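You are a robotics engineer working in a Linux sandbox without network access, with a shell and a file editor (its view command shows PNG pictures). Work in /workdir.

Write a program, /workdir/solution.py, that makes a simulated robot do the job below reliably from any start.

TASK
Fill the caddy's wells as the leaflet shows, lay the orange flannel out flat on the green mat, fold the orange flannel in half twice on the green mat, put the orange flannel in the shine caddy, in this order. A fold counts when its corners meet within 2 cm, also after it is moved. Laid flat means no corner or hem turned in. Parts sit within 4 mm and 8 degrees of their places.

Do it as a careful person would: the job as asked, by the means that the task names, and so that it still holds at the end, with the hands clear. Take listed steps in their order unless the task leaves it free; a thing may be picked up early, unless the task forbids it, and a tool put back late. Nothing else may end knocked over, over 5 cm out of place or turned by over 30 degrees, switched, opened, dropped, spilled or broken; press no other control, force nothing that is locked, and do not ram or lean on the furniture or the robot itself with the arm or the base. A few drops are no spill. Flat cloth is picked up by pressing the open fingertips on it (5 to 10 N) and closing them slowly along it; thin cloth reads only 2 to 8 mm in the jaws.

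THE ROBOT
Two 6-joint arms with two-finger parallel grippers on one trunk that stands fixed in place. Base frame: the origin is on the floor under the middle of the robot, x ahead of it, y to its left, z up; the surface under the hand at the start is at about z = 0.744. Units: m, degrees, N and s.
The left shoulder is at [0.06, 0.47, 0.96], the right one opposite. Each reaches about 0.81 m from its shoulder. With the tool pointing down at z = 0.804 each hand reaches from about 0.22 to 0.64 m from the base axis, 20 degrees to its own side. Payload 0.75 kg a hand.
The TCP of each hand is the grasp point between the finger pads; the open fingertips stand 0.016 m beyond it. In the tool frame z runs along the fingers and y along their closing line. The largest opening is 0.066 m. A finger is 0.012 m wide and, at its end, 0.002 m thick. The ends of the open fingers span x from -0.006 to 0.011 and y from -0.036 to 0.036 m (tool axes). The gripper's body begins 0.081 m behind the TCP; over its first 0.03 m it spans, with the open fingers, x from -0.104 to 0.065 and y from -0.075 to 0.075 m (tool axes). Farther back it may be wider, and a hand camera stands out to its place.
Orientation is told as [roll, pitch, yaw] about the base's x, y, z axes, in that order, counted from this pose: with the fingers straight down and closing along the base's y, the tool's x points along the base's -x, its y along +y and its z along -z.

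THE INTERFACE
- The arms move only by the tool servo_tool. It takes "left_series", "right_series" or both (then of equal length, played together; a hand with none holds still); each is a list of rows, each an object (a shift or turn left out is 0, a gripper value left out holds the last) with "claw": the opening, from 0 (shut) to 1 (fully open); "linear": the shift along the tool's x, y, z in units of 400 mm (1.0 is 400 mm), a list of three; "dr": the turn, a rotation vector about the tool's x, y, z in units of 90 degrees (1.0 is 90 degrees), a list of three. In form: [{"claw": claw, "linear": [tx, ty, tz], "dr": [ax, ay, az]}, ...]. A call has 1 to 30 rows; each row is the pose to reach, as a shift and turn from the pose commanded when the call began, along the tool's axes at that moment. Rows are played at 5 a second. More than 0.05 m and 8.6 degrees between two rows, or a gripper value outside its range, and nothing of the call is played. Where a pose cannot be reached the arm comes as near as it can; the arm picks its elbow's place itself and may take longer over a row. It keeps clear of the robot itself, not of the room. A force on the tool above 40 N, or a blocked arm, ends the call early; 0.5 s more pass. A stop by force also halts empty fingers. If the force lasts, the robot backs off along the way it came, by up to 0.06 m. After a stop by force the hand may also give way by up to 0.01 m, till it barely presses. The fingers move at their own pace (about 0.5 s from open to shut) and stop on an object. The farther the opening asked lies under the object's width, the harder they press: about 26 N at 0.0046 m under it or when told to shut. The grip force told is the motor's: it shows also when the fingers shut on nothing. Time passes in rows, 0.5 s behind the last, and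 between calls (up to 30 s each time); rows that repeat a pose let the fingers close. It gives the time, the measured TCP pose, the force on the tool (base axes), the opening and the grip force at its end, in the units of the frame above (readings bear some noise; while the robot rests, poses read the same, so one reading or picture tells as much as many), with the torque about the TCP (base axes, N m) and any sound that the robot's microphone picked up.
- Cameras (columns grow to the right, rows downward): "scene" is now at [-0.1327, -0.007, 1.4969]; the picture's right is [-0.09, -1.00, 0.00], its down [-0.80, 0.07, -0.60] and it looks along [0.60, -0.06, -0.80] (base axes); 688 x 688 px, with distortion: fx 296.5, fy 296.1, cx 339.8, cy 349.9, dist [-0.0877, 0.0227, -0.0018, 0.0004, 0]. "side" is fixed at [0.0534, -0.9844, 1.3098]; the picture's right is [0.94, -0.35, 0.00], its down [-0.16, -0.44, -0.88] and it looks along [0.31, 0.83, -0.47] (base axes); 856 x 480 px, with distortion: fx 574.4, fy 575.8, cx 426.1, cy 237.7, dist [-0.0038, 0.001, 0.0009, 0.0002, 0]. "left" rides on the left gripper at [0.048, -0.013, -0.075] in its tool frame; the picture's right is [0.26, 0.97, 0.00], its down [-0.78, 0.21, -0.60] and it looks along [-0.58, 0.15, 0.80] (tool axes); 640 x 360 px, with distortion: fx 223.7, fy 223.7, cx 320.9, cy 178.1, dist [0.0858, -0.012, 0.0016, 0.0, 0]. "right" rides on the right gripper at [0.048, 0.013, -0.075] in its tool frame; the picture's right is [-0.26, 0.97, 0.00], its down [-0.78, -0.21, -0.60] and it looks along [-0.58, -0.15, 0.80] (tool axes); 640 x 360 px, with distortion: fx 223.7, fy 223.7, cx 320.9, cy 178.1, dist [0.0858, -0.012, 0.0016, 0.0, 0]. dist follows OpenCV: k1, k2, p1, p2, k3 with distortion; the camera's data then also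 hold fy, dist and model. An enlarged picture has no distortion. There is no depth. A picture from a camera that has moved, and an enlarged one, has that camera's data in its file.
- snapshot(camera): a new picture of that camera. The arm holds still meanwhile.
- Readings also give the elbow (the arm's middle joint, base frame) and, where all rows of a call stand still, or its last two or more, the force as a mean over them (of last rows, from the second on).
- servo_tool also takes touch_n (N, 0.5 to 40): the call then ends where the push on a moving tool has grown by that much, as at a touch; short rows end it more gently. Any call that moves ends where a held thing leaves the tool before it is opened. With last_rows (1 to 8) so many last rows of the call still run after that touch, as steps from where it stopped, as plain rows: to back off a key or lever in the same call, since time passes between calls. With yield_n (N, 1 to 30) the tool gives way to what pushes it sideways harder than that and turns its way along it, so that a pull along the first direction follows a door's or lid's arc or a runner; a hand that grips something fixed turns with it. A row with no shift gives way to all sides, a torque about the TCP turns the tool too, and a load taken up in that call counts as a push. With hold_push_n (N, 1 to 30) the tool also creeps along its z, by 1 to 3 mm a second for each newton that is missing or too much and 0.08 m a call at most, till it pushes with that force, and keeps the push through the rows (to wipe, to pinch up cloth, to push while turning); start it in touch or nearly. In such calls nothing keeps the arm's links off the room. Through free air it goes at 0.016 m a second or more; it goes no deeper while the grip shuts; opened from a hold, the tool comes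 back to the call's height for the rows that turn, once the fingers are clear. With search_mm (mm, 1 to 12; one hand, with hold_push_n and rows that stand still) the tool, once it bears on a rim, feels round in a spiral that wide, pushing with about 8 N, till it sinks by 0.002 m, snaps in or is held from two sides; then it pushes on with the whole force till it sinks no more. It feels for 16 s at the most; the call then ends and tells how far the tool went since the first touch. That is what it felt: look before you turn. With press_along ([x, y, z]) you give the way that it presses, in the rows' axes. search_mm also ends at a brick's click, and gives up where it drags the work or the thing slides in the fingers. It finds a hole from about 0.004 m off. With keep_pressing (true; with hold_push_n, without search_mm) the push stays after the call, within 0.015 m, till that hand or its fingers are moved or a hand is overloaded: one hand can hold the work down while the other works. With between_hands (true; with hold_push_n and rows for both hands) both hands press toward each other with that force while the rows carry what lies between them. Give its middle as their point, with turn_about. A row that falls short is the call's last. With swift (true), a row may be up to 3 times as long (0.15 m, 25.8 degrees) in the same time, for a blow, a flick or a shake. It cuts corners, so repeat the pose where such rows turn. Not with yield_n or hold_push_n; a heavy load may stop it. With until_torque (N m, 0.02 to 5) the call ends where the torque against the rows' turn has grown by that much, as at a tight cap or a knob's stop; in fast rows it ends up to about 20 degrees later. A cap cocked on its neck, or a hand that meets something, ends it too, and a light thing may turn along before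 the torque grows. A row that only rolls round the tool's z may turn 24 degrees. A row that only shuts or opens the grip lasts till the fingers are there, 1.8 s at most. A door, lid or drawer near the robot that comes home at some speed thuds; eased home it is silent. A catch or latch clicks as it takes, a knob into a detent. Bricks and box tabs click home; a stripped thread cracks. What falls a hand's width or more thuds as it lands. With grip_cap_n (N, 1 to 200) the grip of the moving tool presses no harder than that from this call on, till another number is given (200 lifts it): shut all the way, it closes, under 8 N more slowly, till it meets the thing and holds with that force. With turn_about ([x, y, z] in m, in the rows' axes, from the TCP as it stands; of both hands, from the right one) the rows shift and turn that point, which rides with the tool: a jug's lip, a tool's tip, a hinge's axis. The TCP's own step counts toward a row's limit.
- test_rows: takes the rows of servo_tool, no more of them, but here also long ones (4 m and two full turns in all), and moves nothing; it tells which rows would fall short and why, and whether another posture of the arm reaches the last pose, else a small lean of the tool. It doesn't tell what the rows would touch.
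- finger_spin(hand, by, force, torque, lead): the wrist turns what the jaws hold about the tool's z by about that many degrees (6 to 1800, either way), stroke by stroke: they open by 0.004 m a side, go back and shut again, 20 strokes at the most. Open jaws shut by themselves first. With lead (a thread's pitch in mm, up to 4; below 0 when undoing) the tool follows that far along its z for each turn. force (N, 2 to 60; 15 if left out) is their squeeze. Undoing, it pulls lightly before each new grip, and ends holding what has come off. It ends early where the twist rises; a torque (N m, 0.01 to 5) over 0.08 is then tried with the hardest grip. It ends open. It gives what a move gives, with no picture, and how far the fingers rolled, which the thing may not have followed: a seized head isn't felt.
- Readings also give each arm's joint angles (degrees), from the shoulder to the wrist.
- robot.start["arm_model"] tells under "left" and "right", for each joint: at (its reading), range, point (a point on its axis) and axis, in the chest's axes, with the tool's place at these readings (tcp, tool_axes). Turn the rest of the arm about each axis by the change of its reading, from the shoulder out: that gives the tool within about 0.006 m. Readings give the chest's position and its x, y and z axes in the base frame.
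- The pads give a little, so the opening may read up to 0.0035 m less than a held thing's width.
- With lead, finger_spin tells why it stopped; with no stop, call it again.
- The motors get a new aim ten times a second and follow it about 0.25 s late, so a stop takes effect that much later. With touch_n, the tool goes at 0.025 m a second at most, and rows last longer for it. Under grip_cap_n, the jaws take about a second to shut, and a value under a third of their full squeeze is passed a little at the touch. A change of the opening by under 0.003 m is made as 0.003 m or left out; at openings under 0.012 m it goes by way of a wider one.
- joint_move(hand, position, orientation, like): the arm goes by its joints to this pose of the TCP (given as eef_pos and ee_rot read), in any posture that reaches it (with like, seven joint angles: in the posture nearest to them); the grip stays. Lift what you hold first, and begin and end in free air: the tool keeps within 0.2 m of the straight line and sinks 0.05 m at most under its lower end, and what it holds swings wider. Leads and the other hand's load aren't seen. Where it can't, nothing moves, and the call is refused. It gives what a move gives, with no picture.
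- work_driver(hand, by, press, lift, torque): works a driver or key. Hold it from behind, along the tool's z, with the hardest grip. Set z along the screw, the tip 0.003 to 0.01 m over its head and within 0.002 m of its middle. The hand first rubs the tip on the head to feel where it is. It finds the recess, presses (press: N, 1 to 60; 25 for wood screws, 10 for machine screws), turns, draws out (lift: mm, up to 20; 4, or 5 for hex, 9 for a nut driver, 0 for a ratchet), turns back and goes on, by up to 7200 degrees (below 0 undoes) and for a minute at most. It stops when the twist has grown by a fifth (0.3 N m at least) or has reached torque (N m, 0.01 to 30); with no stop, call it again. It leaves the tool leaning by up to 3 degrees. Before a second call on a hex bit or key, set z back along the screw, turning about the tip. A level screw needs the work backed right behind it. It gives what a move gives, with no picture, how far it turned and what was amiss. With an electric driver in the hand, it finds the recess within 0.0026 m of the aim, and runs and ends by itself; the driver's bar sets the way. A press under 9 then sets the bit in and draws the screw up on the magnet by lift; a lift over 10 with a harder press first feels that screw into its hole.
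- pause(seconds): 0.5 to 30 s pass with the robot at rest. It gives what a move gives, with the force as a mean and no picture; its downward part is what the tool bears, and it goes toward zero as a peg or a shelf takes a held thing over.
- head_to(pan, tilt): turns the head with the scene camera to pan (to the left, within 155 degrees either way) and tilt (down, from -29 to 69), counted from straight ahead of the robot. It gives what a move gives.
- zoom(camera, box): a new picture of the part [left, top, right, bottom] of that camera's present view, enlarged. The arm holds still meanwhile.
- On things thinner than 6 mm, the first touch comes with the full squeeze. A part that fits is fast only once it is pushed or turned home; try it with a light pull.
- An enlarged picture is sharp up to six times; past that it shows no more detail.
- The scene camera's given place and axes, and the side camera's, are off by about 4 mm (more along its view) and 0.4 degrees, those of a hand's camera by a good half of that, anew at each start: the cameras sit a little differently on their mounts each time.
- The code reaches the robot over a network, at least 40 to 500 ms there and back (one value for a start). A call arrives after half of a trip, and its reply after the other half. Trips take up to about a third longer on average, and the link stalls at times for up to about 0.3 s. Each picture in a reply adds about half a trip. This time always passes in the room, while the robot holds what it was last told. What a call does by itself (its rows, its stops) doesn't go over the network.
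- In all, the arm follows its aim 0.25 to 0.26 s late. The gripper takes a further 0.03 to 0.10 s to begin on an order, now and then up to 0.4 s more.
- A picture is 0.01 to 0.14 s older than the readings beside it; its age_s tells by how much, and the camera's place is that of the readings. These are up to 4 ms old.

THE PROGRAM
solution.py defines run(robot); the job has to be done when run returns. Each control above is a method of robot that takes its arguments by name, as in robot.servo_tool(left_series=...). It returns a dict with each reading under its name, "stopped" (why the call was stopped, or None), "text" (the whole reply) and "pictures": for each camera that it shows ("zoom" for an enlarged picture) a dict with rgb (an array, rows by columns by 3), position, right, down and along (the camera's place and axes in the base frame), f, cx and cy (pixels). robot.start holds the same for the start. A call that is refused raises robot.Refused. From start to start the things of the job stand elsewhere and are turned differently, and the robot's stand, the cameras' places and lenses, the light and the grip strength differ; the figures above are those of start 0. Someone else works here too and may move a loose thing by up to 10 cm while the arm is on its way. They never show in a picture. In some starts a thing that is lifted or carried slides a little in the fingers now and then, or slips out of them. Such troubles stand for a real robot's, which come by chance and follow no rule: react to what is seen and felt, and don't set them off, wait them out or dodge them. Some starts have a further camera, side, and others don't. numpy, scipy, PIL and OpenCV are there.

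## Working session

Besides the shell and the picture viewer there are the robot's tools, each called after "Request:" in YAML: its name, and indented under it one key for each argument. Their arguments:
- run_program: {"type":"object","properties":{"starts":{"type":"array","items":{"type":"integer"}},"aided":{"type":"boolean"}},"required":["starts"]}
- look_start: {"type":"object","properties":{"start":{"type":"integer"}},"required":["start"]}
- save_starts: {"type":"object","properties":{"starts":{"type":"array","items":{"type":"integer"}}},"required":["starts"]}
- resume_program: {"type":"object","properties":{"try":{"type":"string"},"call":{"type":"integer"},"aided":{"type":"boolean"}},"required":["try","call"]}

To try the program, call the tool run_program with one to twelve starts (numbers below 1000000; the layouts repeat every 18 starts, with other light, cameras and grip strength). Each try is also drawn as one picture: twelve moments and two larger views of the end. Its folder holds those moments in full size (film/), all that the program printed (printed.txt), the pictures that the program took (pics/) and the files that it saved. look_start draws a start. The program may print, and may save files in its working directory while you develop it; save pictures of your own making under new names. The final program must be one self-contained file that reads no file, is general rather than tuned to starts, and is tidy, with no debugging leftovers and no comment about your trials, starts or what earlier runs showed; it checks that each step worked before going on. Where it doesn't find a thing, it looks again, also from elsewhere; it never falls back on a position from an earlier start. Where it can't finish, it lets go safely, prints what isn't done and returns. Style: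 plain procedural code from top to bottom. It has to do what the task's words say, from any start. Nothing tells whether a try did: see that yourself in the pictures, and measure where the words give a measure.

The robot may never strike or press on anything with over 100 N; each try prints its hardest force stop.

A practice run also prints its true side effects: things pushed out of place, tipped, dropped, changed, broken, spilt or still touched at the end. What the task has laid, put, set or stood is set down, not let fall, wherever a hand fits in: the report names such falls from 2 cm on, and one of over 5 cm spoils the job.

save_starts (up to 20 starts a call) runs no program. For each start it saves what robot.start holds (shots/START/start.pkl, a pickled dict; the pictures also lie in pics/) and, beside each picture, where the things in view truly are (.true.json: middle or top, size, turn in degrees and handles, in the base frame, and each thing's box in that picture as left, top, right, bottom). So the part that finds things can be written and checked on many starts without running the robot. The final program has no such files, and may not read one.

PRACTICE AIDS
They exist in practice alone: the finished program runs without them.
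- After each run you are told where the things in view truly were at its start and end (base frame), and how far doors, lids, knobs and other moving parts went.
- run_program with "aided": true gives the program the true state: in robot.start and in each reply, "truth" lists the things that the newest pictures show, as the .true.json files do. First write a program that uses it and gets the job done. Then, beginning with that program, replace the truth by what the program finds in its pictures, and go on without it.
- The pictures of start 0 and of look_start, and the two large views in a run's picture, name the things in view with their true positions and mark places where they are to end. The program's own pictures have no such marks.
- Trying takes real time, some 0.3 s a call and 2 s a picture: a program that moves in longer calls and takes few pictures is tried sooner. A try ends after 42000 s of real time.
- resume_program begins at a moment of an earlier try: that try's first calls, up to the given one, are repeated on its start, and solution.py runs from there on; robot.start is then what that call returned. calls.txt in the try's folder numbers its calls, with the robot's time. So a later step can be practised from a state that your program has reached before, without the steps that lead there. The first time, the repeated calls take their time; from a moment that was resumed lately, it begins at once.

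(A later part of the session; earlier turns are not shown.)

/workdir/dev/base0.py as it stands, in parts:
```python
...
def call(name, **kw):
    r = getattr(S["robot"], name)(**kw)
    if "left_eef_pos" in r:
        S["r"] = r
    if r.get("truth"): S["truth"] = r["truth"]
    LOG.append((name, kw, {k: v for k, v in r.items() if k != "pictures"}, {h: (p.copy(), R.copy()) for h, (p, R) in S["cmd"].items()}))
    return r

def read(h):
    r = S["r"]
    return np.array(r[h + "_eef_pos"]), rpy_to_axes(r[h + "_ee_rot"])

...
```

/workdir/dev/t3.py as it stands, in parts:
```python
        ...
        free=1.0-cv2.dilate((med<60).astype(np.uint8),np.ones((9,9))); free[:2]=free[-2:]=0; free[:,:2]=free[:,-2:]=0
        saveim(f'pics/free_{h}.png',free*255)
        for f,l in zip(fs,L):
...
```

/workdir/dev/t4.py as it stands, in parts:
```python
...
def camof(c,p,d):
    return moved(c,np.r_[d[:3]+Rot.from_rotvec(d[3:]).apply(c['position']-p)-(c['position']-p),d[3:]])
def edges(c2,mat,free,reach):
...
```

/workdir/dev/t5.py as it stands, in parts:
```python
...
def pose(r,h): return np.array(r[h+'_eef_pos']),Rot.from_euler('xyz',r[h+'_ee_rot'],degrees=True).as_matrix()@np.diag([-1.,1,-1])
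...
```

```bash
cd /workdir; cat > dev/10_core.py <<'EOF'
"""Fills the shine caddy, lays the flannel flat, folds it twice and puts it in the caddy."""
import math

import cv2
import numpy as np
from scipy.ndimage import map_coordinates
from scipy.optimize import least_squares
from scipy.spatial.transform import Rotation

# ---------------------------------------------------------------- the robot

HANDS = ("left", "right")
SIDE = {"left": 1.0, "right": -1.0}
SHOULDER = {hand: np.array([0.06, 0.47 * SIDE[hand], 0.96]) for hand in HANDS}
UPPER_ARM, FOREARM, WRIST_TO_TCP = 0.3058, 0.300, 0.1997
TIP = 0.016  # the fingertips beyond the TCP
FULL_OPENING = 0.066
JOINT_LOW = np.radians([-170, -85, 14, -150, 12, -165])
JOINT_HIGH = np.radians([170, 79.5, 160, 150, 120, 165])
JOINT_FRICTION = np.array([0.0031, 0.0139, 0.0120, 0.0032, 0.0041, 0.0071])  # rad of command lost to friction
JOINT_SOFTNESS = np.array([0.0, 0.029, 0.030, 0.045, 0.045, 0.056])  # rad of sag per unit of gravity load
PLATFORM_X, PLATFORM_Z = 0.18, 0.83  # front edge and top of the robot's stand
UP = np.array([0.0, 0.0, 1.0])
FINGERS_DOWN = np.diag([-1.0, 1.0, -1.0])

# What the program knows: the robot, its last readings, its calibration and the places of things.
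state = {}


class Trouble(Exception):
    """A step could not be done."""


# ---------------------------------------------------------------- geometry

def unit(v):
    return v / max(np.linalg.norm(v), 1e-12)


def turn(vector):
    return Rotation.from_rotvec(vector).as_matrix()


def turn_between(start, end):
    """The rotation vector, in base axes, that takes one set of axes to another."""
    return Rotation.from_matrix(end @ start.T).as_rotvec()


def at_height(point, z):
    return np.array([point[0], point[1], z])


def heading(angle):
    return np.array([math.cos(angle), math.sin(angle), 0.0])


def bearing(vector):
    return math.atan2(vector[1], vector[0])


def wrapped(angle, period=2 * math.pi):
    return (angle + period / 2) % period - period / 2


def from_frame(frame, points):
    """Base coordinates of points given in a level frame (x, y, yaw)."""
    return np.asarray(points, float) @ turn(UP * frame[2]).T + [frame[0], frame[1], 0.0]


def to_frame(frame, points):
    return (np.asarray(points, float) - [frame[0], frame[1], 0.0]) @ turn(UP * frame[2])


# ---------------------------------------------------------------- kinematics

def joints_of(hand, position, axes):
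    """The six joint angles that give a TCP pose, with the elbow up."""
    reach = position - WRIST_TO_TCP * axes[:, 2] - SHOULDER[hand]
    out, length = unit(at_height(reach, 0.0)), np.linalg.norm(reach)
    across = np.array([-out[1], out[0], 0.0])
    cosine = (UPPER_ARM ** 2 + length ** 2 - FOREARM ** 2) / (2 * UPPER_ARM * length)
    rise = math.atan2(reach[2], reach @ out) + math.acos(min(cosine, 1.0))
    forearm = unit(reach - UPPER_ARM * (math.cos(rise) * out + math.sin(rise) * UP))
    hinge = unit(np.cross(forearm, axes[:, 2]))
    return np.array([
        bearing(out), math.pi / 2 - rise, rise - math.atan2(forearm[2], forearm @ out),
        math.atan2(np.cross(across, hinge) @ forearm, across @ hinge),
        math.acos(np.clip(forearm @ axes[:, 2], -1, 1)),
        math.atan2(np.cross(hinge, axes[:, 1]) @ axes[:, 2], hinge @ axes[:, 1])])


def arm_shape(hand, q):
    """Elbow, wrist, wrist hinge axis and tool axes for six joint angles."""
    out = heading(q[0])
    across = np.array([-out[1], out[0], 0.0])
    elbow = SHOULDER[hand] + UPPER_ARM * (math.sin(q[1]) * out + math.cos(q[1]) * UP)
    forearm = math.sin(q[1] + q[2]) * out + math.cos(q[1] + q[2]) * UP
    hinge = math.cos(q[3]) * across + math.sin(q[3]) * np.cross(forearm, across)
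    z = math.cos(q[4]) * forearm + math.sin(q[4]) * np.cross(hinge, forearm)
    y = math.cos(q[5]) * hinge + math.sin(q[5]) * np.cross(z, hinge)
    return elbow, elbow + FOREARM * forearm, hinge, np.array([np.cross(y, z), y, z]).T


def pose_of(hand, q):
    _, wrist, _, axes = arm_shape(hand, q)
    return wrist + WRIST_TO_TCP * axes[:, 2], axes


def gravity_load(hand, q):
    """The pull of the arm's weight on each joint, as a lever length."""
    elbow, wrist, hinge, axes = arm_shape(hand, q)
    tcp = wrist + WRIST_TO_TCP * axes[:, 2]
    out, shoulder = heading(q[0]), SHOULDER[hand]
    hand_moment = np.cross(tcp - wrist - 0.04 * axes[:, 0], -UP)
    return np.array([0.0, (elbow + tcp - 2 * shoulder) @ out, (0.7 * wrist + 0.3 * tcp - elbow) @ out,
                     hand_moment @ unit(wrist - elbow), hand_moment @ hinge, hand_moment @ axes[:, 2]])


def joint_error(hand, q, errors):
    """How far the joints truly stand beyond their readings."""
    load = gravity_load(hand, q)
    return errors[:6] + errors[6:12] * load + errors[12:18] * np.tanh(load / 0.01)


def true_pose(hand, q, errors):
    position, axes = pose_of(hand, q + joint_error(hand, q, errors))
    return position + errors[18:21] + axes @ errors[21:24], axes


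def readings_for(hand, position, axes):
    """The joint readings at which the tool truly has this pose."""
    errors = state["errors"][hand]
    q = joints_of(hand, position - errors[18:21] - axes @ errors[21:24], axes)
    return q - joint_error(hand, q - errors[:6], errors)


def within_reach(hand, position, axes):
    q = readings_for(hand, position, axes)
    return bool(np.all(q > JOINT_LOW) and np.all(q < JOINT_HIGH))


def tool_axes(facing, lean=np.zeros(3)):
    """Fingers down with the camera looking along a bearing, then the tips swung toward lean (rad)."""
    return turn(np.cross(lean, UP)) @ turn(UP * facing) @ FINGERS_DOWN


def outward(hand, position):
    return unit(at_height(position - SHOULDER[hand], 0.0))


# ---------------------------------------------------------------- moving

def command(name, **arguments):
    reply = getattr(state["robot"], name)(**arguments)
    if "left_eef_pos" in reply:
        state["readings"] = reply
    return reply


def read_pose(hand):
    readings = state["readings"]
    axes = Rotation.from_euler("xyz", readings[hand + "_ee_rot"], degrees=True).as_matrix() @ FINGERS_DOWN
    return np.array(readings[hand + "_eef_pos"]), axes


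def read_joints(hand):
    return joints_of(hand, *read_pose(hand))


def hand_pose(hand):
    """Where the tool truly is."""
    return true_pose(hand, read_joints(hand), state["errors"][hand])


def opening(hand):
    return state["readings"][hand + "_grip_width"]


def motor_aim(hand, q, going):
    """The pose to command so that the soft joints, going this way, come to rest at readings q."""
    return pose_of(hand, q - JOINT_SOFTNESS * gravity_load(hand, q) + JOINT_FRICTION * going + state["trim"][hand])


def play(aims, claws=None, **options):
    """Plays lists of commanded poses, for one hand or both, in one call."""
    series = {}
    for hand, poses in aims.items():
        origin, frame = state["aim"][hand]
        rows = [{"linear": (frame.T @ (position - origin) / 0.4).tolist(),
                 "dr": (frame.T @ turn_between(frame, axes) / (math.pi / 2)).tolist()} for position, axes in poses]
        for row, claw in zip(rows, (claws or {}).get(hand, [])):
            row["claw"] = float(np.clip(claw, 0.0, 1.0))
        series[hand + "_series"] = rows
    reply = command("servo_tool", **series, **options)
    for hand, poses in aims.items():
        state["aim"][hand] = poses[-1]
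        if reply["stopped"]:
            take_stock(hand)
    return reply


def take_stock(hand):
    """Takes the pose that the readings tell as the goal, after a call that ended at a place of its own."""
    state["goal"][hand] = hand_pose(hand)
    state["going"][hand] = np.zeros(6)
    state["aim"][hand] = motor_aim(hand, read_joints(hand), 0.0)


def blend(hand, start, end, share, swing):
    """A pose between two others: on the straight line, or swinging round the shoulder."""
    position = start[0] + share * (end[0] - start[0])
    angle = 0.0
    if swing:
        first, last = start[0] - SHOULDER[hand], end[0] - SHOULDER[hand]
        angle = wrapped(bearing(last) - bearing(first))
        position = SHOULDER[hand] + turn(UP * angle * share) @ (first + share * (turn(-UP * angle) @ last - first))
    between = turn_between(start[1], turn(-UP * angle) @ end[1])
    return position, turn(UP * angle * share) @ turn(between * share) @ start[1]


def follow(paths, step=0.03, swing=False, **options):
    """Takes the hands together through lists of true poses, at most step metres a row."""
    aims = {hand: [] for hand in paths}
    for leg in range(len(next(iter(paths.values())))):
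        ends = {hand: (state["goal"][hand], path[leg]) for hand, path in paths.items()}
        count = 1
        for hand, (start, end) in ends.items():
            middle = blend(hand, start, end, 0.5, swing)
            for a, b in ((start, middle), (middle, end)):
                count = max(count, math.ceil(2 * np.linalg.norm(b[0] - a[0]) / step - 1e-6),
                            math.ceil(2 * np.linalg.norm(turn_between(a[1], b[1])) / 0.11))
        for hand, (start, end) in ends.items():
            last = readings_for(hand, *start)
            for row in range(1, count + 1):
                q = readings_for(hand, *blend(hand, start, end, row / count, swing))
                state["going"][hand] = np.clip(state["going"][hand] + (q - last) / 0.002, -1, 1)
                aims[hand].append(motor_aim(hand, q, state["going"][hand]))
                last = q
            state["goal"][hand] = end
    aims = short_rows(aims)
    for first in range(0, len(next(iter(aims.values()))), 30):
        reply = play({hand: poses[first:first + 30] for hand, poses in aims.items()}, **options)
        if reply["stopped"]:
            break
    return reply


def short_rows(aims):
    """Splits the rows that would be too long to be played."""
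    split = {hand: [] for hand in aims}
    for row in range(len(next(iter(aims.values())))):
        ends = {hand: (poses[row - 1] if row else state["aim"][hand], poses[row]) for hand, poses in aims.items()}
        count = math.ceil(max(max(np.linalg.norm(b[0] - a[0]) / 0.049, np.linalg.norm(turn_between(a[1], b[1])) / 0.147,
                                  1.0) for a, b in ends.values()))
        for hand, (start, end) in ends.items():
            split[hand] += [blend(hand, start, end, (k + 1) / count, False) for k in range(count)]
    return split


def move(hand, position, axes=None, **options):
    return follow({hand: [(position, state["goal"][hand][1] if axes is None else axes)]}, **options)


def settle(hands, tolerance=0.001, tries=4):
    """Nudges the joints until the hands rest at their goals."""
    for _ in range(tries):
        aims = {}
        for hand in hands:
            if np.linalg.norm(hand_pose(hand)[0] - state["goal"][hand][0]) > tolerance:
                wanted = readings_for(hand, *state["goal"][hand])
                miss = wanted - read_joints(hand)
                miss[np.abs(miss) < 0.0006] = 0.0
                reverse = miss * state["going"][hand] < 0
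                state["trim"][hand] = np.clip(state["trim"][hand] + np.where(reverse, 0.5, 1.0) * miss, -0.04, 0.04)
                state["going"][hand] = np.where(miss != 0, np.sign(miss) * np.where(reverse, 0.7, 1.0),
                                                state["going"][hand])
                aims[hand] = [motor_aim(hand, wanted, state["going"][hand])]
        if not aims:
            break
        play(short_rows(aims))


def set_jaws(widths, rows=1, **options):
    """Opens or closes the jaws of some hands to the given widths, over so many rows."""
    claws = {hand: np.linspace(opening(hand), width, rows + 1)[1:] / FULL_OPENING for hand, width in widths.items()}
    return play({hand: [state["aim"][hand]] * rows for hand in widths}, claws, **options)


def reset_aim(hand):
    """Commands the present goal outright, so that the commanded pose is known again. Only in free air."""
    state["trim"][hand] = np.zeros(6)
    position, axes = motor_aim(hand, readings_for(hand, *state["goal"][hand]), state["going"][hand])
    angles = Rotation.from_matrix(axes @ FINGERS_DOWN).as_euler("xyz", degrees=True)
    try:
        command("joint_move", hand=hand, position=position.tolist(), orientation=angles.tolist(),
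                like=state["readings"][hand + "_joint angles"])
        state["aim"][hand] = (position, axes)
    except state["robot"].Refused:
        take_stock(hand)


def park(hands):
    """Lifts the hands and swings them aside, out of the scene camera's view of the bench."""
    paths = {}
    for hand in hands:
        position, axes = state["goal"][hand]
        out = outward(hand, position)
        span = min((position - SHOULDER[hand]) @ out, 0.4)
        facing = math.radians(35) * SIDE[hand]
        paths[hand] = [(at_height(SHOULDER[hand] + span * out, 1.0), tool_axes(bearing(out))),
                       (at_height(SHOULDER[hand] + 0.27 * heading(facing), 1.06), tool_axes(facing))]
    follow(paths, step=0.04, swing=True)


# ---------------------------------------------------------------- cameras

def camera_axes(view):
    return np.array([view["right"], view["down"], view["along"]]).T


def placed(view, position, axes):
    return dict(view, position=position, right=axes[:, 0], down=axes[:, 1], along=axes[:, 2])


def project(view, points):
    local = (np.asarray(points, float) - view["position"]) @ camera_axes(view)
    depth = np.maximum(local[..., 2], 1e-3)
    x, y = np.clip(local[..., 0] / depth, -2, 2), np.clip(local[..., 1] / depth, -2, 2)
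    k1, k2, p1, p2, k3 = view.get("dist", np.zeros(5))
    r2 = x * x + y * y
    scale = 1 + r2 * (k1 + r2 * (k2 + r2 * k3))
    u = x * scale + 2 * p1 * x * y + p2 * (r2 + 2 * x * x)
    v = y * scale + p1 * (r2 + 2 * y * y) + 2 * p2 * x * y
    return np.stack([view["f"] * u + view["cx"], view.get("fy", view["f"]) * v + view["cy"]], -1)


def sight_lines(view, pixels):
    matrix = np.array([[view["f"], 0, view["cx"]], [0, view.get("fy", view["f"]), view["cy"]], [0, 0, 1]])
    flat = cv2.undistortPoints(np.array(pixels, float).reshape(-1, 1, 2), matrix,
                               np.array(view.get("dist", np.zeros(5)), float))[:, 0]
    return np.c_[flat, np.ones(len(flat))] @ camera_axes(view).T


def on_level(view, pixels, z):
    """Where the lines of sight through pixels meet a level plane."""
    lines = sight_lines(view, pixels)
    return view["position"] + lines * ((z - view["position"][2]) / lines[:, 2])[:, None]


def sample(image, pixels):
    """Values of a picture at pixels; zero outside it."""
    shape = pixels.shape[:-1]
    flat = pixels.reshape(-1, 2).astype(np.float32)
    grid = np.resize(flat, (-(-max(len(flat), 1) // 1024), 1024, 2))
    values = cv2.remap(image, grid, None, cv2.INTER_LINEAR)
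    return values.reshape((-1,) + image.shape[2:])[:len(flat)].reshape(shape + image.shape[2:])


def level_grid(low, high, cell, z):
    xs, ys = np.meshgrid(np.arange(low[0], high[0], cell), np.arange(low[1], high[1], cell), indexing="ij")
    return np.stack([xs, ys, np.full_like(xs, z)], -1)


def corrected_scene(view, errors):
    return placed(view, view["position"] + errors[:3], turn(errors[3:6]) @ camera_axes(view))


def scene_view():
    view = command("snapshot", camera="scene")["pictures"]["scene"]
    state["lens"] = view
    return corrected_scene(view, state["scene errors"])


def scene_zoom(points):
    """An enlarged picture from the scene camera that holds these points."""
    pixels = project(corrected_scene(state["lens"], state["scene errors"]), points)
    size = np.array(state["lens"]["rgb"].shape[1::-1], float)
    half = min(max(np.ptp(pixels, axis=0).max() / 2, size[0] / 12), size.min() / 2)
    middle = np.clip((pixels.min(0) + pixels.max(0)) / 2, half, size - half)
    view = command("zoom", camera="scene", box=np.r_[middle - half, middle + half].tolist())["pictures"]["zoom"]
    return corrected_scene(view, state["scene errors"])


def corrected_hand(view, errors):
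    position, axes = true_pose(view["hand"], view["joints"], errors)
    mount, mount_axes = view["mount"]
    return placed(view, position + axes @ (mount + errors[24:27]), axes @ turn(errors[27:30]) @ mount_axes)


def hand_view(hand, box=None):
    """A picture from a hand's camera, or an enlarged part of it."""
    if box is None:
        view = command("snapshot", camera=hand)["pictures"][hand]
    else:
        view = command("zoom", camera=hand, box=[float(v) for v in box])["pictures"]["zoom"]
    position, axes = read_pose(hand)
    view = dict(view, hand=hand, joints=read_joints(hand),
                mount=(axes.T @ (view["position"] - position), axes.T @ camera_axes(view)))
    return corrected_hand(view, state["errors"][hand])


def begin(robot):
    state.update(robot=robot, readings=robot.start, lens=robot.start["pictures"]["scene"], goal={}, going={}, aim={},
                 errors={hand: np.zeros(30) for hand in HANDS}, trim={hand: np.zeros(6) for hand in HANDS})
    state["scene errors"] = np.zeros(6)
    for hand in HANDS:
        take_stock(hand)
        reset_aim(hand)

EOF
cat > dev/dbg.py <<'EOF'

import pickle, time
CALLS = []
VIEWS = []
_command = command
def command(name, **arguments):
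    reply = _command(name, **arguments)
    if reply.get("truth"): state["truth"] = reply["truth"]
    CALLS.append((name, arguments, {k: v for k, v in reply.items() if k not in ("pictures", "text")}))
    if reply.get("stopped"): log("STOPPED", name, reply["stopped"])
    return reply
def _keep(f):
    def g(*a, **k):
        v = f(*a, **k); VIEWS.append((len(CALLS), {k: x for k, x in v.items() if k != "rgb"})); return v
    return g
hand_view, scene_zoom, scene_view = _keep(hand_view), _keep(scene_zoom), _keep(scene_view)
def log(*a):
    with np.printoptions(precision=4, suppress=True, linewidth=250), open("log.txt", "a") as f:
        print(len(CALLS), "t%.0f" % state["readings"]["clock"], *a, file=f)
def thing(name):
    return [t for t in state.get("truth") or state["robot"].start["truth"] if t["name"] == name][0]
def show(hand, tag=""):
    p, R = hand_pose(hand); g, G = state["goal"][hand]; r = state["readings"]
    log(tag, hand, p, "miss", np.round((p - g) * 1000, 1), np.round(np.degrees(turn_between(G, R)), 1), "F", r[hand + "_wrist_force"], "w", r[hand + "_grip_width"], r[hand + "_finger_force"])
def dump():
    pickle.dump((CALLS, VIEWS, {k: v for k, v in state.items() if k not in ("robot", "lens", "readings")}), open("log.pkl", "wb"))
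EOF
cat > dev/t6.py <<'EOF'
import sys; exec(open('dev/10_core.py').read())
from PIL import Image
np.set_printoptions(precision=3,suppress=True,linewidth=200)
state['errors']={h:np.zeros(30) for h in HANDS}
import pickle
st=pickle.load(open('shots/0/start.pkl','rb')); state['readings']=st
q=read_joints('left'); print(np.degrees(q), pose_of('left',q)[0]-read_pose('left')[0])
SIG=np.r_[[.025]*6,[0,.01,.01,.03,.03,.03],[0,0,0,.004,.004,.004],[.004]*3,[.002]*3,[.002]*3,[.004]*3]
rng=np.random.default_rng(0)
def edges(mat):
    P=[];T=[];t=np.linspace(-.9,.9,12)
    for o,hx,hy in ((mat,.18,.18),(mat+[-.01,-.325,0],.1475,.125)):
        for d in ((1,0),(-1,0),(0,1),(0,-1)):
            d=np.array(d+(0,),float);e=np.array([abs(d[1])*hx,abs(d[0])*hy,0])
            P.append(o+d*(hx if d[0] else hy)+t[:,None]*e);T.append(np.tile(unit(e),(12,1)))
    P,T=np.vstack(P),np.vstack(T); k=P[:,0]>.2
    return P[k],T[k]
def fit_reach(h,p,yaw,tilt):
    for _ in range(40):
        R=tool_axes(math.radians(yaw),outward(h,p)*math.radians(tilt))
        if within_reach(h,p+.02*outward(h,p),R): return p,R
        p=p-.01*outward(h,p)
    return None
mats=[np.array(m+(.744,)) for m in ((.495,-.135),(.345,.065),(.445,-.035),(.495,.015))]
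for h in HANDS:
    free=np.array(Image.open(f'pics/free_{h}.png')).astype(np.float32)/255
    v=st['pictures'][h]; p,R=read_pose(h); mount=(R.T@(v['position']-p),R.T@camera_axes(v))
    def info(mat,c):
        r=fit_reach(h,at_height(mat+[c[0],c[1],0],c[2]),c[3],c[4])
        if r is None or r[0][0]<.2: return np.zeros((30,30))
        view=dict(v,hand=h,joints=joints_of(h,*r),mount=mount); P,T=edges(mat)
        c0=corrected_hand(view,np.zeros(30)); u=project(c0,P); t=project(c0,P+.001*T)-u; n=np.c_[-t[:,1],t[:,0]]; n/=np.linalg.norm(n,axis=1)[:,None]+1e-9
        k=(sample(cv2.erode(free,np.ones((15,15)),borderValue=0),u)>.9)&(np.linalg.norm(P-c0['position'],axis=1)<.55)
        J=np.array([((project(corrected_hand(view,np.eye(30)[i]*SIG[i]*.01),P)-u)*n).sum(1)[k]*100 for i in range(30)]).T
        # per-picture unmodelled pose noise
        Jp=np.array([((project(placed(c0,c0['position']+e[:3],turn(e[3:])@camera_axes(c0)),P)-u)*n).sum(1)[k]*100 for e in np.diag([.0007]*3+[.003]*3)*.01]).T
        return J.T@np.linalg.solve(np.eye(k.sum())*.5+Jp@Jp.T,J)
    def work(mat):
        W=[]
        for d in ([(-.13,.13),(.1,.13),(-.12,0),(-.1,.35),(.1,.35),(-.1,.25)] if h=='left' else [(-.13,-.13),(.1,-.13),(-.12,0),(-.11,-.25),(-.11,-.42),(0.02,-.32)]):
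            for dy in (-40,40):
                p=at_height(mat+[*d,0],.76)
                for tilt in (0,15,30):
                    R=tool_axes(bearing(outward(h,p))+math.radians(dy),outward(h,p)*math.radians(tilt))
                    if within_reach(h,p,R): break
                q=joints_of(h,p,R); p0,R0=true_pose(h,q,np.zeros(30))
                W.append(np.array([np.r_[(true_pose(h,q,e)[0]-p0)*100,turn_between(R0,true_pose(h,q,e)[1])*100*.1] for e in np.diag(SIG*.01)]).T)
        W=np.vstack(W); return W.T@W/len(W)
    C=[(round(rng.uniform(-.22,.08),2),round(rng.uniform(*((-.1,.35) if h=='left' else (-.45,.1))),2),round(rng.uniform(.88,1.02),2),int(SIDE[h]*-round(rng.uniform(-5,13))*10),int(round(rng.uniform(-2,7))*5)) for _ in range(350)]
    I=[[info(m,c) for m in mats] for c in C]; Ws=[work(m) for m in mats]
    base=np.eye(30); base[24:27,24:27]*=25
    A=[base.copy() for m in mats]
    for it in range(9):
        sc=[np.mean([np.trace(np.linalg.solve(A[j]+i[j],Ws[j])) for j in range(4)]) for i in I]; b=int(np.argmin(sc))
        A=[A[j]+I[b][j] for j in range(4)]; print(h,C[b],round(sc[b]**.5*1000,2)); I[b]=[x*0 for x in I[b]]
EOF
time python3 dev/t6.py
```

```text
[-51.018  23.58   66.519   0.012  91.182 -50.811] [-0. -0.  0.]
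left (-0.03, 0.12, 0.9, -70, 5) 1.84
left (-0.11, 0.01, 0.88, 40, 35) 1.36
left (-0.1, -0.07, 0.95, -30, 10) 1.16
left (-0.11, 0.32, 0.93, -30, 5) 1.0
left (-0.0, 0.15, 0.89, -100, 10) 0.92
left (0.03, 0.3, 0.91, 40, 0) 0.84
left (-0.2, 0.15, 0.91, -80, 25) 0.79
left (-0.12, -0.1, 0.95, -60, -5) 0.75
left (0.05, -0.08, 0.91, -60, 25) 0.72
right (-0.07, -0.1, 0.88, 50, 10) 1.91
right (-0.1, -0.38, 0.89, 30, -5) 1.41
right (-0.01, -0.0, 0.9, -40, 10) 1.04
right (0.07, -0.41, 0.9, 120, 35) 0.87
right (-0.14, -0.16, 0.88, 100, 0) 0.78
right (-0.12, -0.19, 0.88, -20, 25) 0.7
right (0.02, -0.0, 0.9, 120, 10) 0.66
right (-0.01, 0.02, 0.93, 10, -10) 0.63
right (-0.11, -0.35, 0.89, 10, -5) 0.61
real	0m25.715s
user	0m25.579s
sys	0m0.164s
```

```bash
cd /workdir; cat > dev/20_survey.py <<'EOF'

# ---------------------------------------------------------------- the mat and the caddy

BENCH_Z, MAT_Z, TRAY_Z, DECK_Z, WALL_Z = 0.740, 0.744, 0.746, 0.757, 0.772
MAT_HALF = 0.18
CADDY_HALF = np.array([0.1475, 0.125])
DECK_BACK = -0.06  # where the deck with the wells meets the tray, along the caddy
WELLS = np.array([[-0.1025, 0.0825], [-0.1025, 0.0195], [-0.1025, -0.038], [-0.1025, -0.096]])
WELL_RADII = np.array([0.029, 0.015, 0.023, 0.0175])
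BENCH_LOW, BENCH_HIGH = (0.17, -0.75), (0.85, 0.80)  # the part of the bench that is searched


def log_colours(view, blur=0.8):
    return np.log(cv2.GaussianBlur(view["rgb"].astype(np.float32), (0, 0), blur) + 6)


def patches(mask, smallest):
    """The connected parts of a mask, largest first."""
    count, labels, stats, _ = cv2.connectedComponentsWithStats(mask.astype(np.uint8), connectivity=4)
    order = sorted(range(1, count), key=lambda k: -stats[k, cv2.CC_STAT_AREA])
    return [labels == k for k in order if stats[k, cv2.CC_STAT_AREA] >= smallest]


def opened(mask, size):
    kernel = cv2.getStructuringElement(cv2.MORPH_ELLIPSE, (size, size))
    return cv2.morphologyEx(mask.astype(np.uint8), cv2.MORPH_OPEN, kernel) > 0


def filled(mask):
    outlines, _ = cv2.findContours(mask.astype(np.uint8), cv2.RETR_EXTERNAL, cv2.CHAIN_APPROX_SIMPLE)
    return cv2.drawContours(np.zeros(mask.shape, np.uint8), outlines, -1, 1, cv2.FILLED) > 0


def bench_colour(colours):
    """The most common pale, nearly grey colour among these."""
    colours = colours.reshape(-1, 3)
    grey = colours[(np.ptp(colours, axis=1) < 0.3) & (colours.mean(1) > np.median(colours.mean(1)) - 0.1)]
    return np.median(grey, axis=0)


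def spot_mat(view):
    """The rough frame of the mat: a dark green square of the right size, whose near edge may be hidden."""
    cell = 0.003
    grid = level_grid(BENCH_LOW, BENCH_HIGH, cell, MAT_Z)
    colours = sample(log_colours(view), project(view, grid))
    tint = colours - bench_colour(colours)
    green = tint[..., 1] - (tint[..., 0] + tint[..., 2]) / 2
    for patch in patches(opened((tint.mean(-1) < -0.25) & (green > 0.045), 5), 0.05 / cell ** 2):
        points = grid[patch]
        yaw = wrapped(math.radians(cv2.minAreaRect(points[:, :2].astype(np.float32))[2]), math.pi / 2)
        low, high = np.percentile(to_frame((0, 0, yaw), points), [0.5, 99.5], axis=0)
        if abs(high[1] - low[1] - 2 * MAT_HALF) < 0.04:
            middle = from_frame((0, 0, yaw), [high[0] - MAT_HALF, (low[1] + high[1]) / 2, 0])
            return np.array([middle[0], middle[1], yaw])
    return None


def spot_caddy(view):
    """The rough frame of the caddy, from the holes that its wells make in the wood."""
    cell = 0.002
    grid = level_grid(BENCH_LOW, BENCH_HIGH, cell, DECK_Z)
    colours = sample(log_colours(view, 0.5), project(view, grid))
    tint = colours - bench_colour(colours)
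    wood = tint[..., 0] - tint[..., 1] > 0.15
    holes = [grid[patch].mean(0) for patch in patches(filled(wood) & ~wood, 20) if patch.sum() < 0.003 / cell ** 2]
    outline = np.array([[x, y, 0] for x in np.linspace(-0.05, 0.13, 6) for y in np.linspace(-0.11, 0.11, 6)])
    rim = np.array([heading(angle) for angle in np.linspace(0, 2 * math.pi, 12, endpoint=False)])
    inner = np.concatenate([np.r_[well, 0] + 0.35 * radius * rim for well, radius in zip(WELLS, WELL_RADII)])
    outer = np.concatenate([np.r_[well, 0] + (radius + 0.006) * rim for well, radius in zip(WELLS, WELL_RADII)])
    best, found = 2.2, None
    for first, second in ((0, 2), (0, 3), (2, 3)):
        for a in holes:
            for b in holes:
                if abs(np.linalg.norm(a - b) - np.linalg.norm(WELLS[first] - WELLS[second])) < 0.01:
                    yaw = wrapped(bearing(a - b) - math.pi / 2)
                    middle = (a + b) / 2 - from_frame((0, 0, yaw), np.r_[(WELLS[first] + WELLS[second]) / 2, 0])
                    frame = np.array([middle[0], middle[1], yaw])
                    shares = [sample(wood.astype(np.float32), (from_frame(frame, part)[:, 1::-1] - BENCH_LOW[::-1])
                                     / cell).mean() for part in (outline, outer, inner)]
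                    score = shares[0] + shares[1] + 1 - shares[2]
                    if score > best:
                        best, found = score, frame
    return found


def box_outline(view, frame, half, top, count):
    """Points and outward normals, in its frame, along the outline that a low box shows against the bench."""
    eye = to_frame(frame, view["position"])
    points, normals = [], []
    for axis, sign in ((0, 1), (0, -1), (1, 1), (1, -1)):
        side = np.zeros((count, 3))
        side[:, axis] = sign * half[axis]
        side[:, 1 - axis] = np.linspace(-0.94, 0.94, count) * half[1 - axis]
        side[:, 2] = BENCH_Z if sign * eye[axis] > half[axis] else top(side)
        points.append(side)
        normals.append(np.tile(sign * np.eye(3)[axis], (count, 1)))
    return np.concatenate(points), np.concatenate(normals)


def ring(radius, count):
    normals = np.array([heading(angle) for angle in np.linspace(0, 2 * math.pi, count, endpoint=False)])
    return radius * normals, normals


def well_outlines(numbers):
    rings = [ring(WELL_RADII[k], 28) for k in numbers]
    return (np.concatenate([points + np.r_[WELLS[k], DECK_Z] for k, (points, _) in zip(numbers, rings)]),
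            np.concatenate([normals for _, normals in rings]))


def free_of_fingers(view):
    """A mask of the pixels that the camera's own hand does not cover."""
    mask = np.ones(view["rgb"].shape[:2], np.float32)
    mask[:2], mask[-2:], mask[:, :2], mask[:, -2:] = 0, 0, 0, 0
    return mask


def find_edges(view, points, normals, reach, strength, free, tangents=None):
    """Searches across each outline point for its edge. Gives the points found, their pixels and pixel normals."""
    colours = view.setdefault("colours", None)
    if colours is None:
        colours = view["colours"] = log_colours(view)
    tangents = np.cross(normals, UP) if tangents is None else tangents
    pixels = project(view, points)
    along = project(view, points + 0.0005 * tangents) - pixels
    across = along[:, ::-1] * [-1, 1] / (np.linalg.norm(along, axis=1, keepdims=True) + 1e-9)
    across *= np.sign(((project(view, points + 0.0005 * normals) - pixels) * across).sum(1, keepdims=True))
    offsets = np.arange(-reach - 2.0, reach + 2.1, 0.5)
    line = pixels[:, None] + offsets[None, :, None] * across[:, None]
    values, usable = sample(colours, line), sample(free, line) > 0.99
    usable = usable[:, :-8] & usable[:, 8:]
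    scores = strength(values[:, :-8], values[:, 8:]) * usable
    steps = np.linalg.norm(np.exp(values[:, 5:-3]) - np.exp(values[:, 3:-5]), axis=-1) * (scores > 0)
    best = (steps * scores)[:, 1:-1].argmax(1) + 1
    before, peak, after = (steps[np.arange(len(points)), best + k] for k in (-1, 0, 1))
    shift = offsets[4:-4][best] + 0.25 * (before - after) / np.minimum(before - 2 * peak + after, -1e-6)
    ahead = (points - view["position"]) @ view["along"] > 0.02
    good = ahead & (np.minimum(before, after) > 0) & (peak >= np.maximum(before, after)) & usable[:, len(offsets) // 2 - 4]
    return good, (pixels + shift[:, None] * across)[good], across[good]


def edge_misses(view, points, pixels, normals):
    return ((project(view, points) - pixels) * normals).sum(1)


def mat_edges(view, frame, reach, free):
    inside = project(view, from_frame(frame, level_grid((-0.14, -0.14), (0.15, 0.15), 0.01, MAT_Z).reshape(-1, 3)))
    inside = inside[sample(free, inside) > 0.99]
    if len(inside) < 10:
        return np.zeros((0, 3)), np.zeros((0, 2)), np.zeros((0, 2))
    mat = np.median(sample(log_colours(view), inside), axis=0)

    def strength(inner, outer):
        tint = inner - mat
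        like_mat = (np.ptp(tint, axis=-1) < 0.14) & (np.abs(tint.mean(-1)) < 0.5)
        step = outer - inner
        return np.clip(step.mean(-1) - 0.12, 0, 0.3) * like_mat * (np.ptp(step, axis=-1) < 0.4)

    points, normals = box_outline(view, frame, (MAT_HALF, MAT_HALF), lambda side: MAT_Z, 36)
    shown = from_frame(frame, points)[:, 0] > hidden_before(view)
    points, normals = points[shown], normals[shown]
    good, pixels, across = find_edges(view, from_frame(frame, points), from_frame((0, 0, frame[2]), normals), reach,
                                      strength, free)
    return points[good], pixels, across


def hidden_before(view):
    """The bench nearer than this x is hidden from the camera by the robot's stand."""
    eye = view["position"]
    beyond = (PLATFORM_X - eye[0]) * (PLATFORM_Z - BENCH_Z) / max(eye[2] - PLATFORM_Z, 0.01)
    return PLATFORM_X + max(beyond, 0.0) + 0.012


def caddy_edges(view, frame, reach, free, wells):
    def wood_to_bench(inner, outer):
        step = outer - inner
        return np.clip(step[..., 2] - step[..., 0] - 0.25, 0, 0.4) * (step[..., 2] > 0.1)

    def well_to_wood(inner, outer):
        return np.clip(outer[..., 0] - inner[..., 0] - 0.15, 0, 0.4) * (outer[..., 0] - outer[..., 2] > 0.25)

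    parts = [(box_outline(view, frame, CADDY_HALF, lambda side: np.where(side[:, 0] > DECK_BACK, WALL_Z, DECK_Z), 26),
              wood_to_bench)]
    if wells:
        parts.append((well_outlines(wells), well_to_wood))
    found = []
    for (points, normals), strength in parts:
        good, pixels, across = find_edges(view, from_frame(frame, points), from_frame((0, 0, frame[2]), normals),
                                          reach, strength, free)
        found.append((points[good], pixels, across))
    return [np.concatenate(column) for column in zip(*found)]


def corners_of(frame, half, z):
    return from_frame(frame, [[a * half[0], b * half[1], z] for a, b in ((1, 1), (-1, 1), (-1, -1), (1, -1))])


def survey():
    """Finds the mat and the caddy, and from their shapes the errors of the scene camera's given place."""
    for attempt in range(3):
        view = scene_view()
        mat, caddy = spot_mat(view), spot_caddy(view)
        if mat is not None and caddy is not None:
            break
        command("head_to", pan=(-12.0, 12.0, 0.0)[attempt], tilt=55.0)
    else:
        raise Trouble("the mat or the caddy was not found")
    views = [scene_zoom(corners_of(mat, (MAT_HALF + 0.03, MAT_HALF + 0.03), MAT_Z)),
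             scene_zoom(corners_of(caddy, CADDY_HALF + 0.03, DECK_Z))]
    fit_survey(views, mat, caddy)


def fit_survey(views, mat, caddy):
    spread = np.r_[[0.005] * 3, [0.007] * 3]
    guess = np.r_[np.zeros(6), mat, caddy]
    for reach in (22, 10, 5, 4):
        marks = []
        for view in views:
            seen, free = corrected_scene(view, guess[:6]), free_of_fingers(view)
            marks.append((view, mat_edges(seen, guess[6:9], reach, free),
                          caddy_edges(seen, guess[9:], reach, free, range(4) if reach < 20 else ())))

        def misses(x):
            return np.concatenate([edge_misses(corrected_scene(view, x[:6]), from_frame(frame, points), pixels, normals)
                                   for view, *both in marks
                                   for frame, (points, pixels, normals) in zip((x[6:9], x[9:]), both)]
                                  + [3 * x[:6] / spread])

        fit = least_squares(misses, guess, loss="soft_l1", f_scale=max(0.7, reach / 8), x_scale=0.005)
        guess = fit.x
    state["scene errors"], state["mat"], state["caddy"] = guess[:6], guess[6:9], guess[9:]
    return fit.fun[:-6]


# ---------------------------------------------------------------- calibrating the arms

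# Poses from which each hand's camera sees the mat and the caddy: x and y from the mat's middle, z, facing, lean.
LOOKOUTS = {
    "left": [(0.03, 0.30, 0.92, -10, 0), (-0.11, 0.32, 0.93, -40, 5), (0.0, 0.15, 0.89, -100, 10),
             (-0.03, 0.12, 0.90, -70, 5), (-0.20, 0.15, 0.91, -80, 25), (0.03, -0.08, 0.92, -60, 25),
             (-0.10, -0.07, 0.95, -30, 10), (-0.11, 0.01, 0.89, 30, 30)],
    "right": [(-0.10, -0.38, 0.89, 30, -5), (0.05, -0.41, 0.91, 110, 25), (-0.14, -0.16, 0.89, 100, 0),
              (0.0, 0.0, 0.90, 110, 10), (-0.07, -0.10, 0.89, 50, 10), (-0.03, 0.02, 0.94, 10, 0),
              (-0.03, 0.0, 0.90, -35, 10), (-0.12, -0.19, 0.89, -20, 25)]}


def lookout(hand, x, y, z, facing, lean):
    position = from_frame(state["mat"], [x, y, z])
    position[0] = max(position[0], PLATFORM_X + 0.05)
    out = outward(hand, position)
    axes = tool_axes(state["mat"][2] + math.radians(facing), out * math.radians(lean))
    for _ in range(30):
        if not within_reach(hand, position + 0.02 * out, axes):
            position = position - 0.01 * out
    return position, axes

EOF
cat > dev/t7.py <<'EOF'
exec(open('dev/10_core.py').read()); exec(open('dev/20_survey.py').read())
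import pickle, json
np.set_printoptions(precision=3,suppress=True,linewidth=200)
for i in range(18):
    st=pickle.load(open(f'shots/{i}/start.pkl','rb')); t=json.load(open(f'shots/{i}/pics/000_scene.true.json'))['things']
    m=np.array([x for x in t if x['name']=='green mat'][0]['top']); m[2]=0
    a,b=spot_mat(st['pictures']['scene']),spot_caddy(st['pictures']['scene'])
    print(i,None if a is None else a-m,None if b is None else b-m-[-.01,-.325,0])
EOF
python3 dev/t7.py
```

```text
0 [-0.012 -0.001  0.   ] [-0.005  0.004  0.009]
1 [ 0.002 -0.006  0.   ] [ 0.006 -0.005  0.012]
2 [-0.008  0.008  0.   ] [-0.     0.013  0.004]
3 [-0.008  0.004  0.   ] [-0.001  0.007  0.004]
4 None [-0.005  0.01   0.002]
5 [-0.014  0.006  0.   ] [-0.01   0.011 -0.005]
6 [ 0.001 -0.004  0.   ] [ 0.005 -0.005  0.027]
7 [0.001 0.002 0.   ] [0.002 0.002 0.001]
8 [-0.002 -0.005  0.   ] [-0.001 -0.003 -0.008]
9 [ 0.001 -0.     0.   ] [ 0.003 -0.002  0.001]
10 None [-0.007  0.013  0.002]
11 [-0.011 -0.003  0.   ] [-0.007  0.     0.004]
12 [ 0.    -0.002  0.   ] [0.003 0.    0.013]
13 [0.001 0.006 0.   ] [0.003 0.01  0.004]
14 [-0.001  0.004  0.   ] None
15 [-0.011 -0.007  0.   ] [ 0.002 -0.003  0.011]
16 [-0.021  0.006 -0.015] [-0.01   0.013 -0.001]
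17 [-0.001  0.006  0.   ] [0.004 0.008 0.008]
```

```bash
cd /workdir; cat > dev/e3.py <<'EOF'

def run(robot):
    begin(robot)
    m = np.array(thing("green mat")["top"])
    park(HANDS); show("left"); show("right")
    scene_view()
    state["mat"] = np.array([m[0], m[1], 0.0]); state["caddy"] = state["mat"] + [-0.01, -0.325, 0]
    scene_zoom(corners_of(state["mat"], (MAT_HALF + 0.03, MAT_HALF + 0.03), MAT_Z))
    scene_zoom(corners_of(state["caddy"], CADDY_HALF + 0.03, DECK_Z))
    scene_zoom(corners_of(state["mat"] + [-0.05, 0.35, 0], (0.17, 0.21), DECK_Z))
    for hand in HANDS:
        for k, look in enumerate(LOOKOUTS[hand]):
            p, R = lookout(hand, *look)
            if k == 0: move(hand, at_height(p, 1.0), R, swing=True, step=0.045)
            move(hand, p, R, swing=True, step=0.04); show(hand)
            hand_view(hand)
            if k == 3:
                for i in range(4): settle([hand], tolerance=0.0003, tries=1); show(hand, "  settle")
                reset_aim(hand); show(hand, "  reset")
        for w in (0.066, 0.044, 0.022, 0.0):
            set_jaws({hand: w}, 2); show(hand)
            hand_view(hand)
        set_jaws({hand: 0.066}, 2)
        hand_view(hand, (200, 60, 440, 195))
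        park([hand])
    dump()
EOF
cat > dev/build.sh <<'EOF'
#!/bin/bash
# build.sh exp.py -> dev build with logging; build.sh -> final
cd /workdir
if [ -n "$1" ]; then cat dev/[1-8]0_*.py dev/dbg.py "$@" > solution.py; else cat dev/[1-9]0_*.py > solution.py; fi
python3 -m py_compile solution.py && wc -l solution.py; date
EOF
chmod +x dev/build.sh; dev/build.sh dev/e3.py
```

```text
717 solution.py
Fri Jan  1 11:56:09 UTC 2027
```

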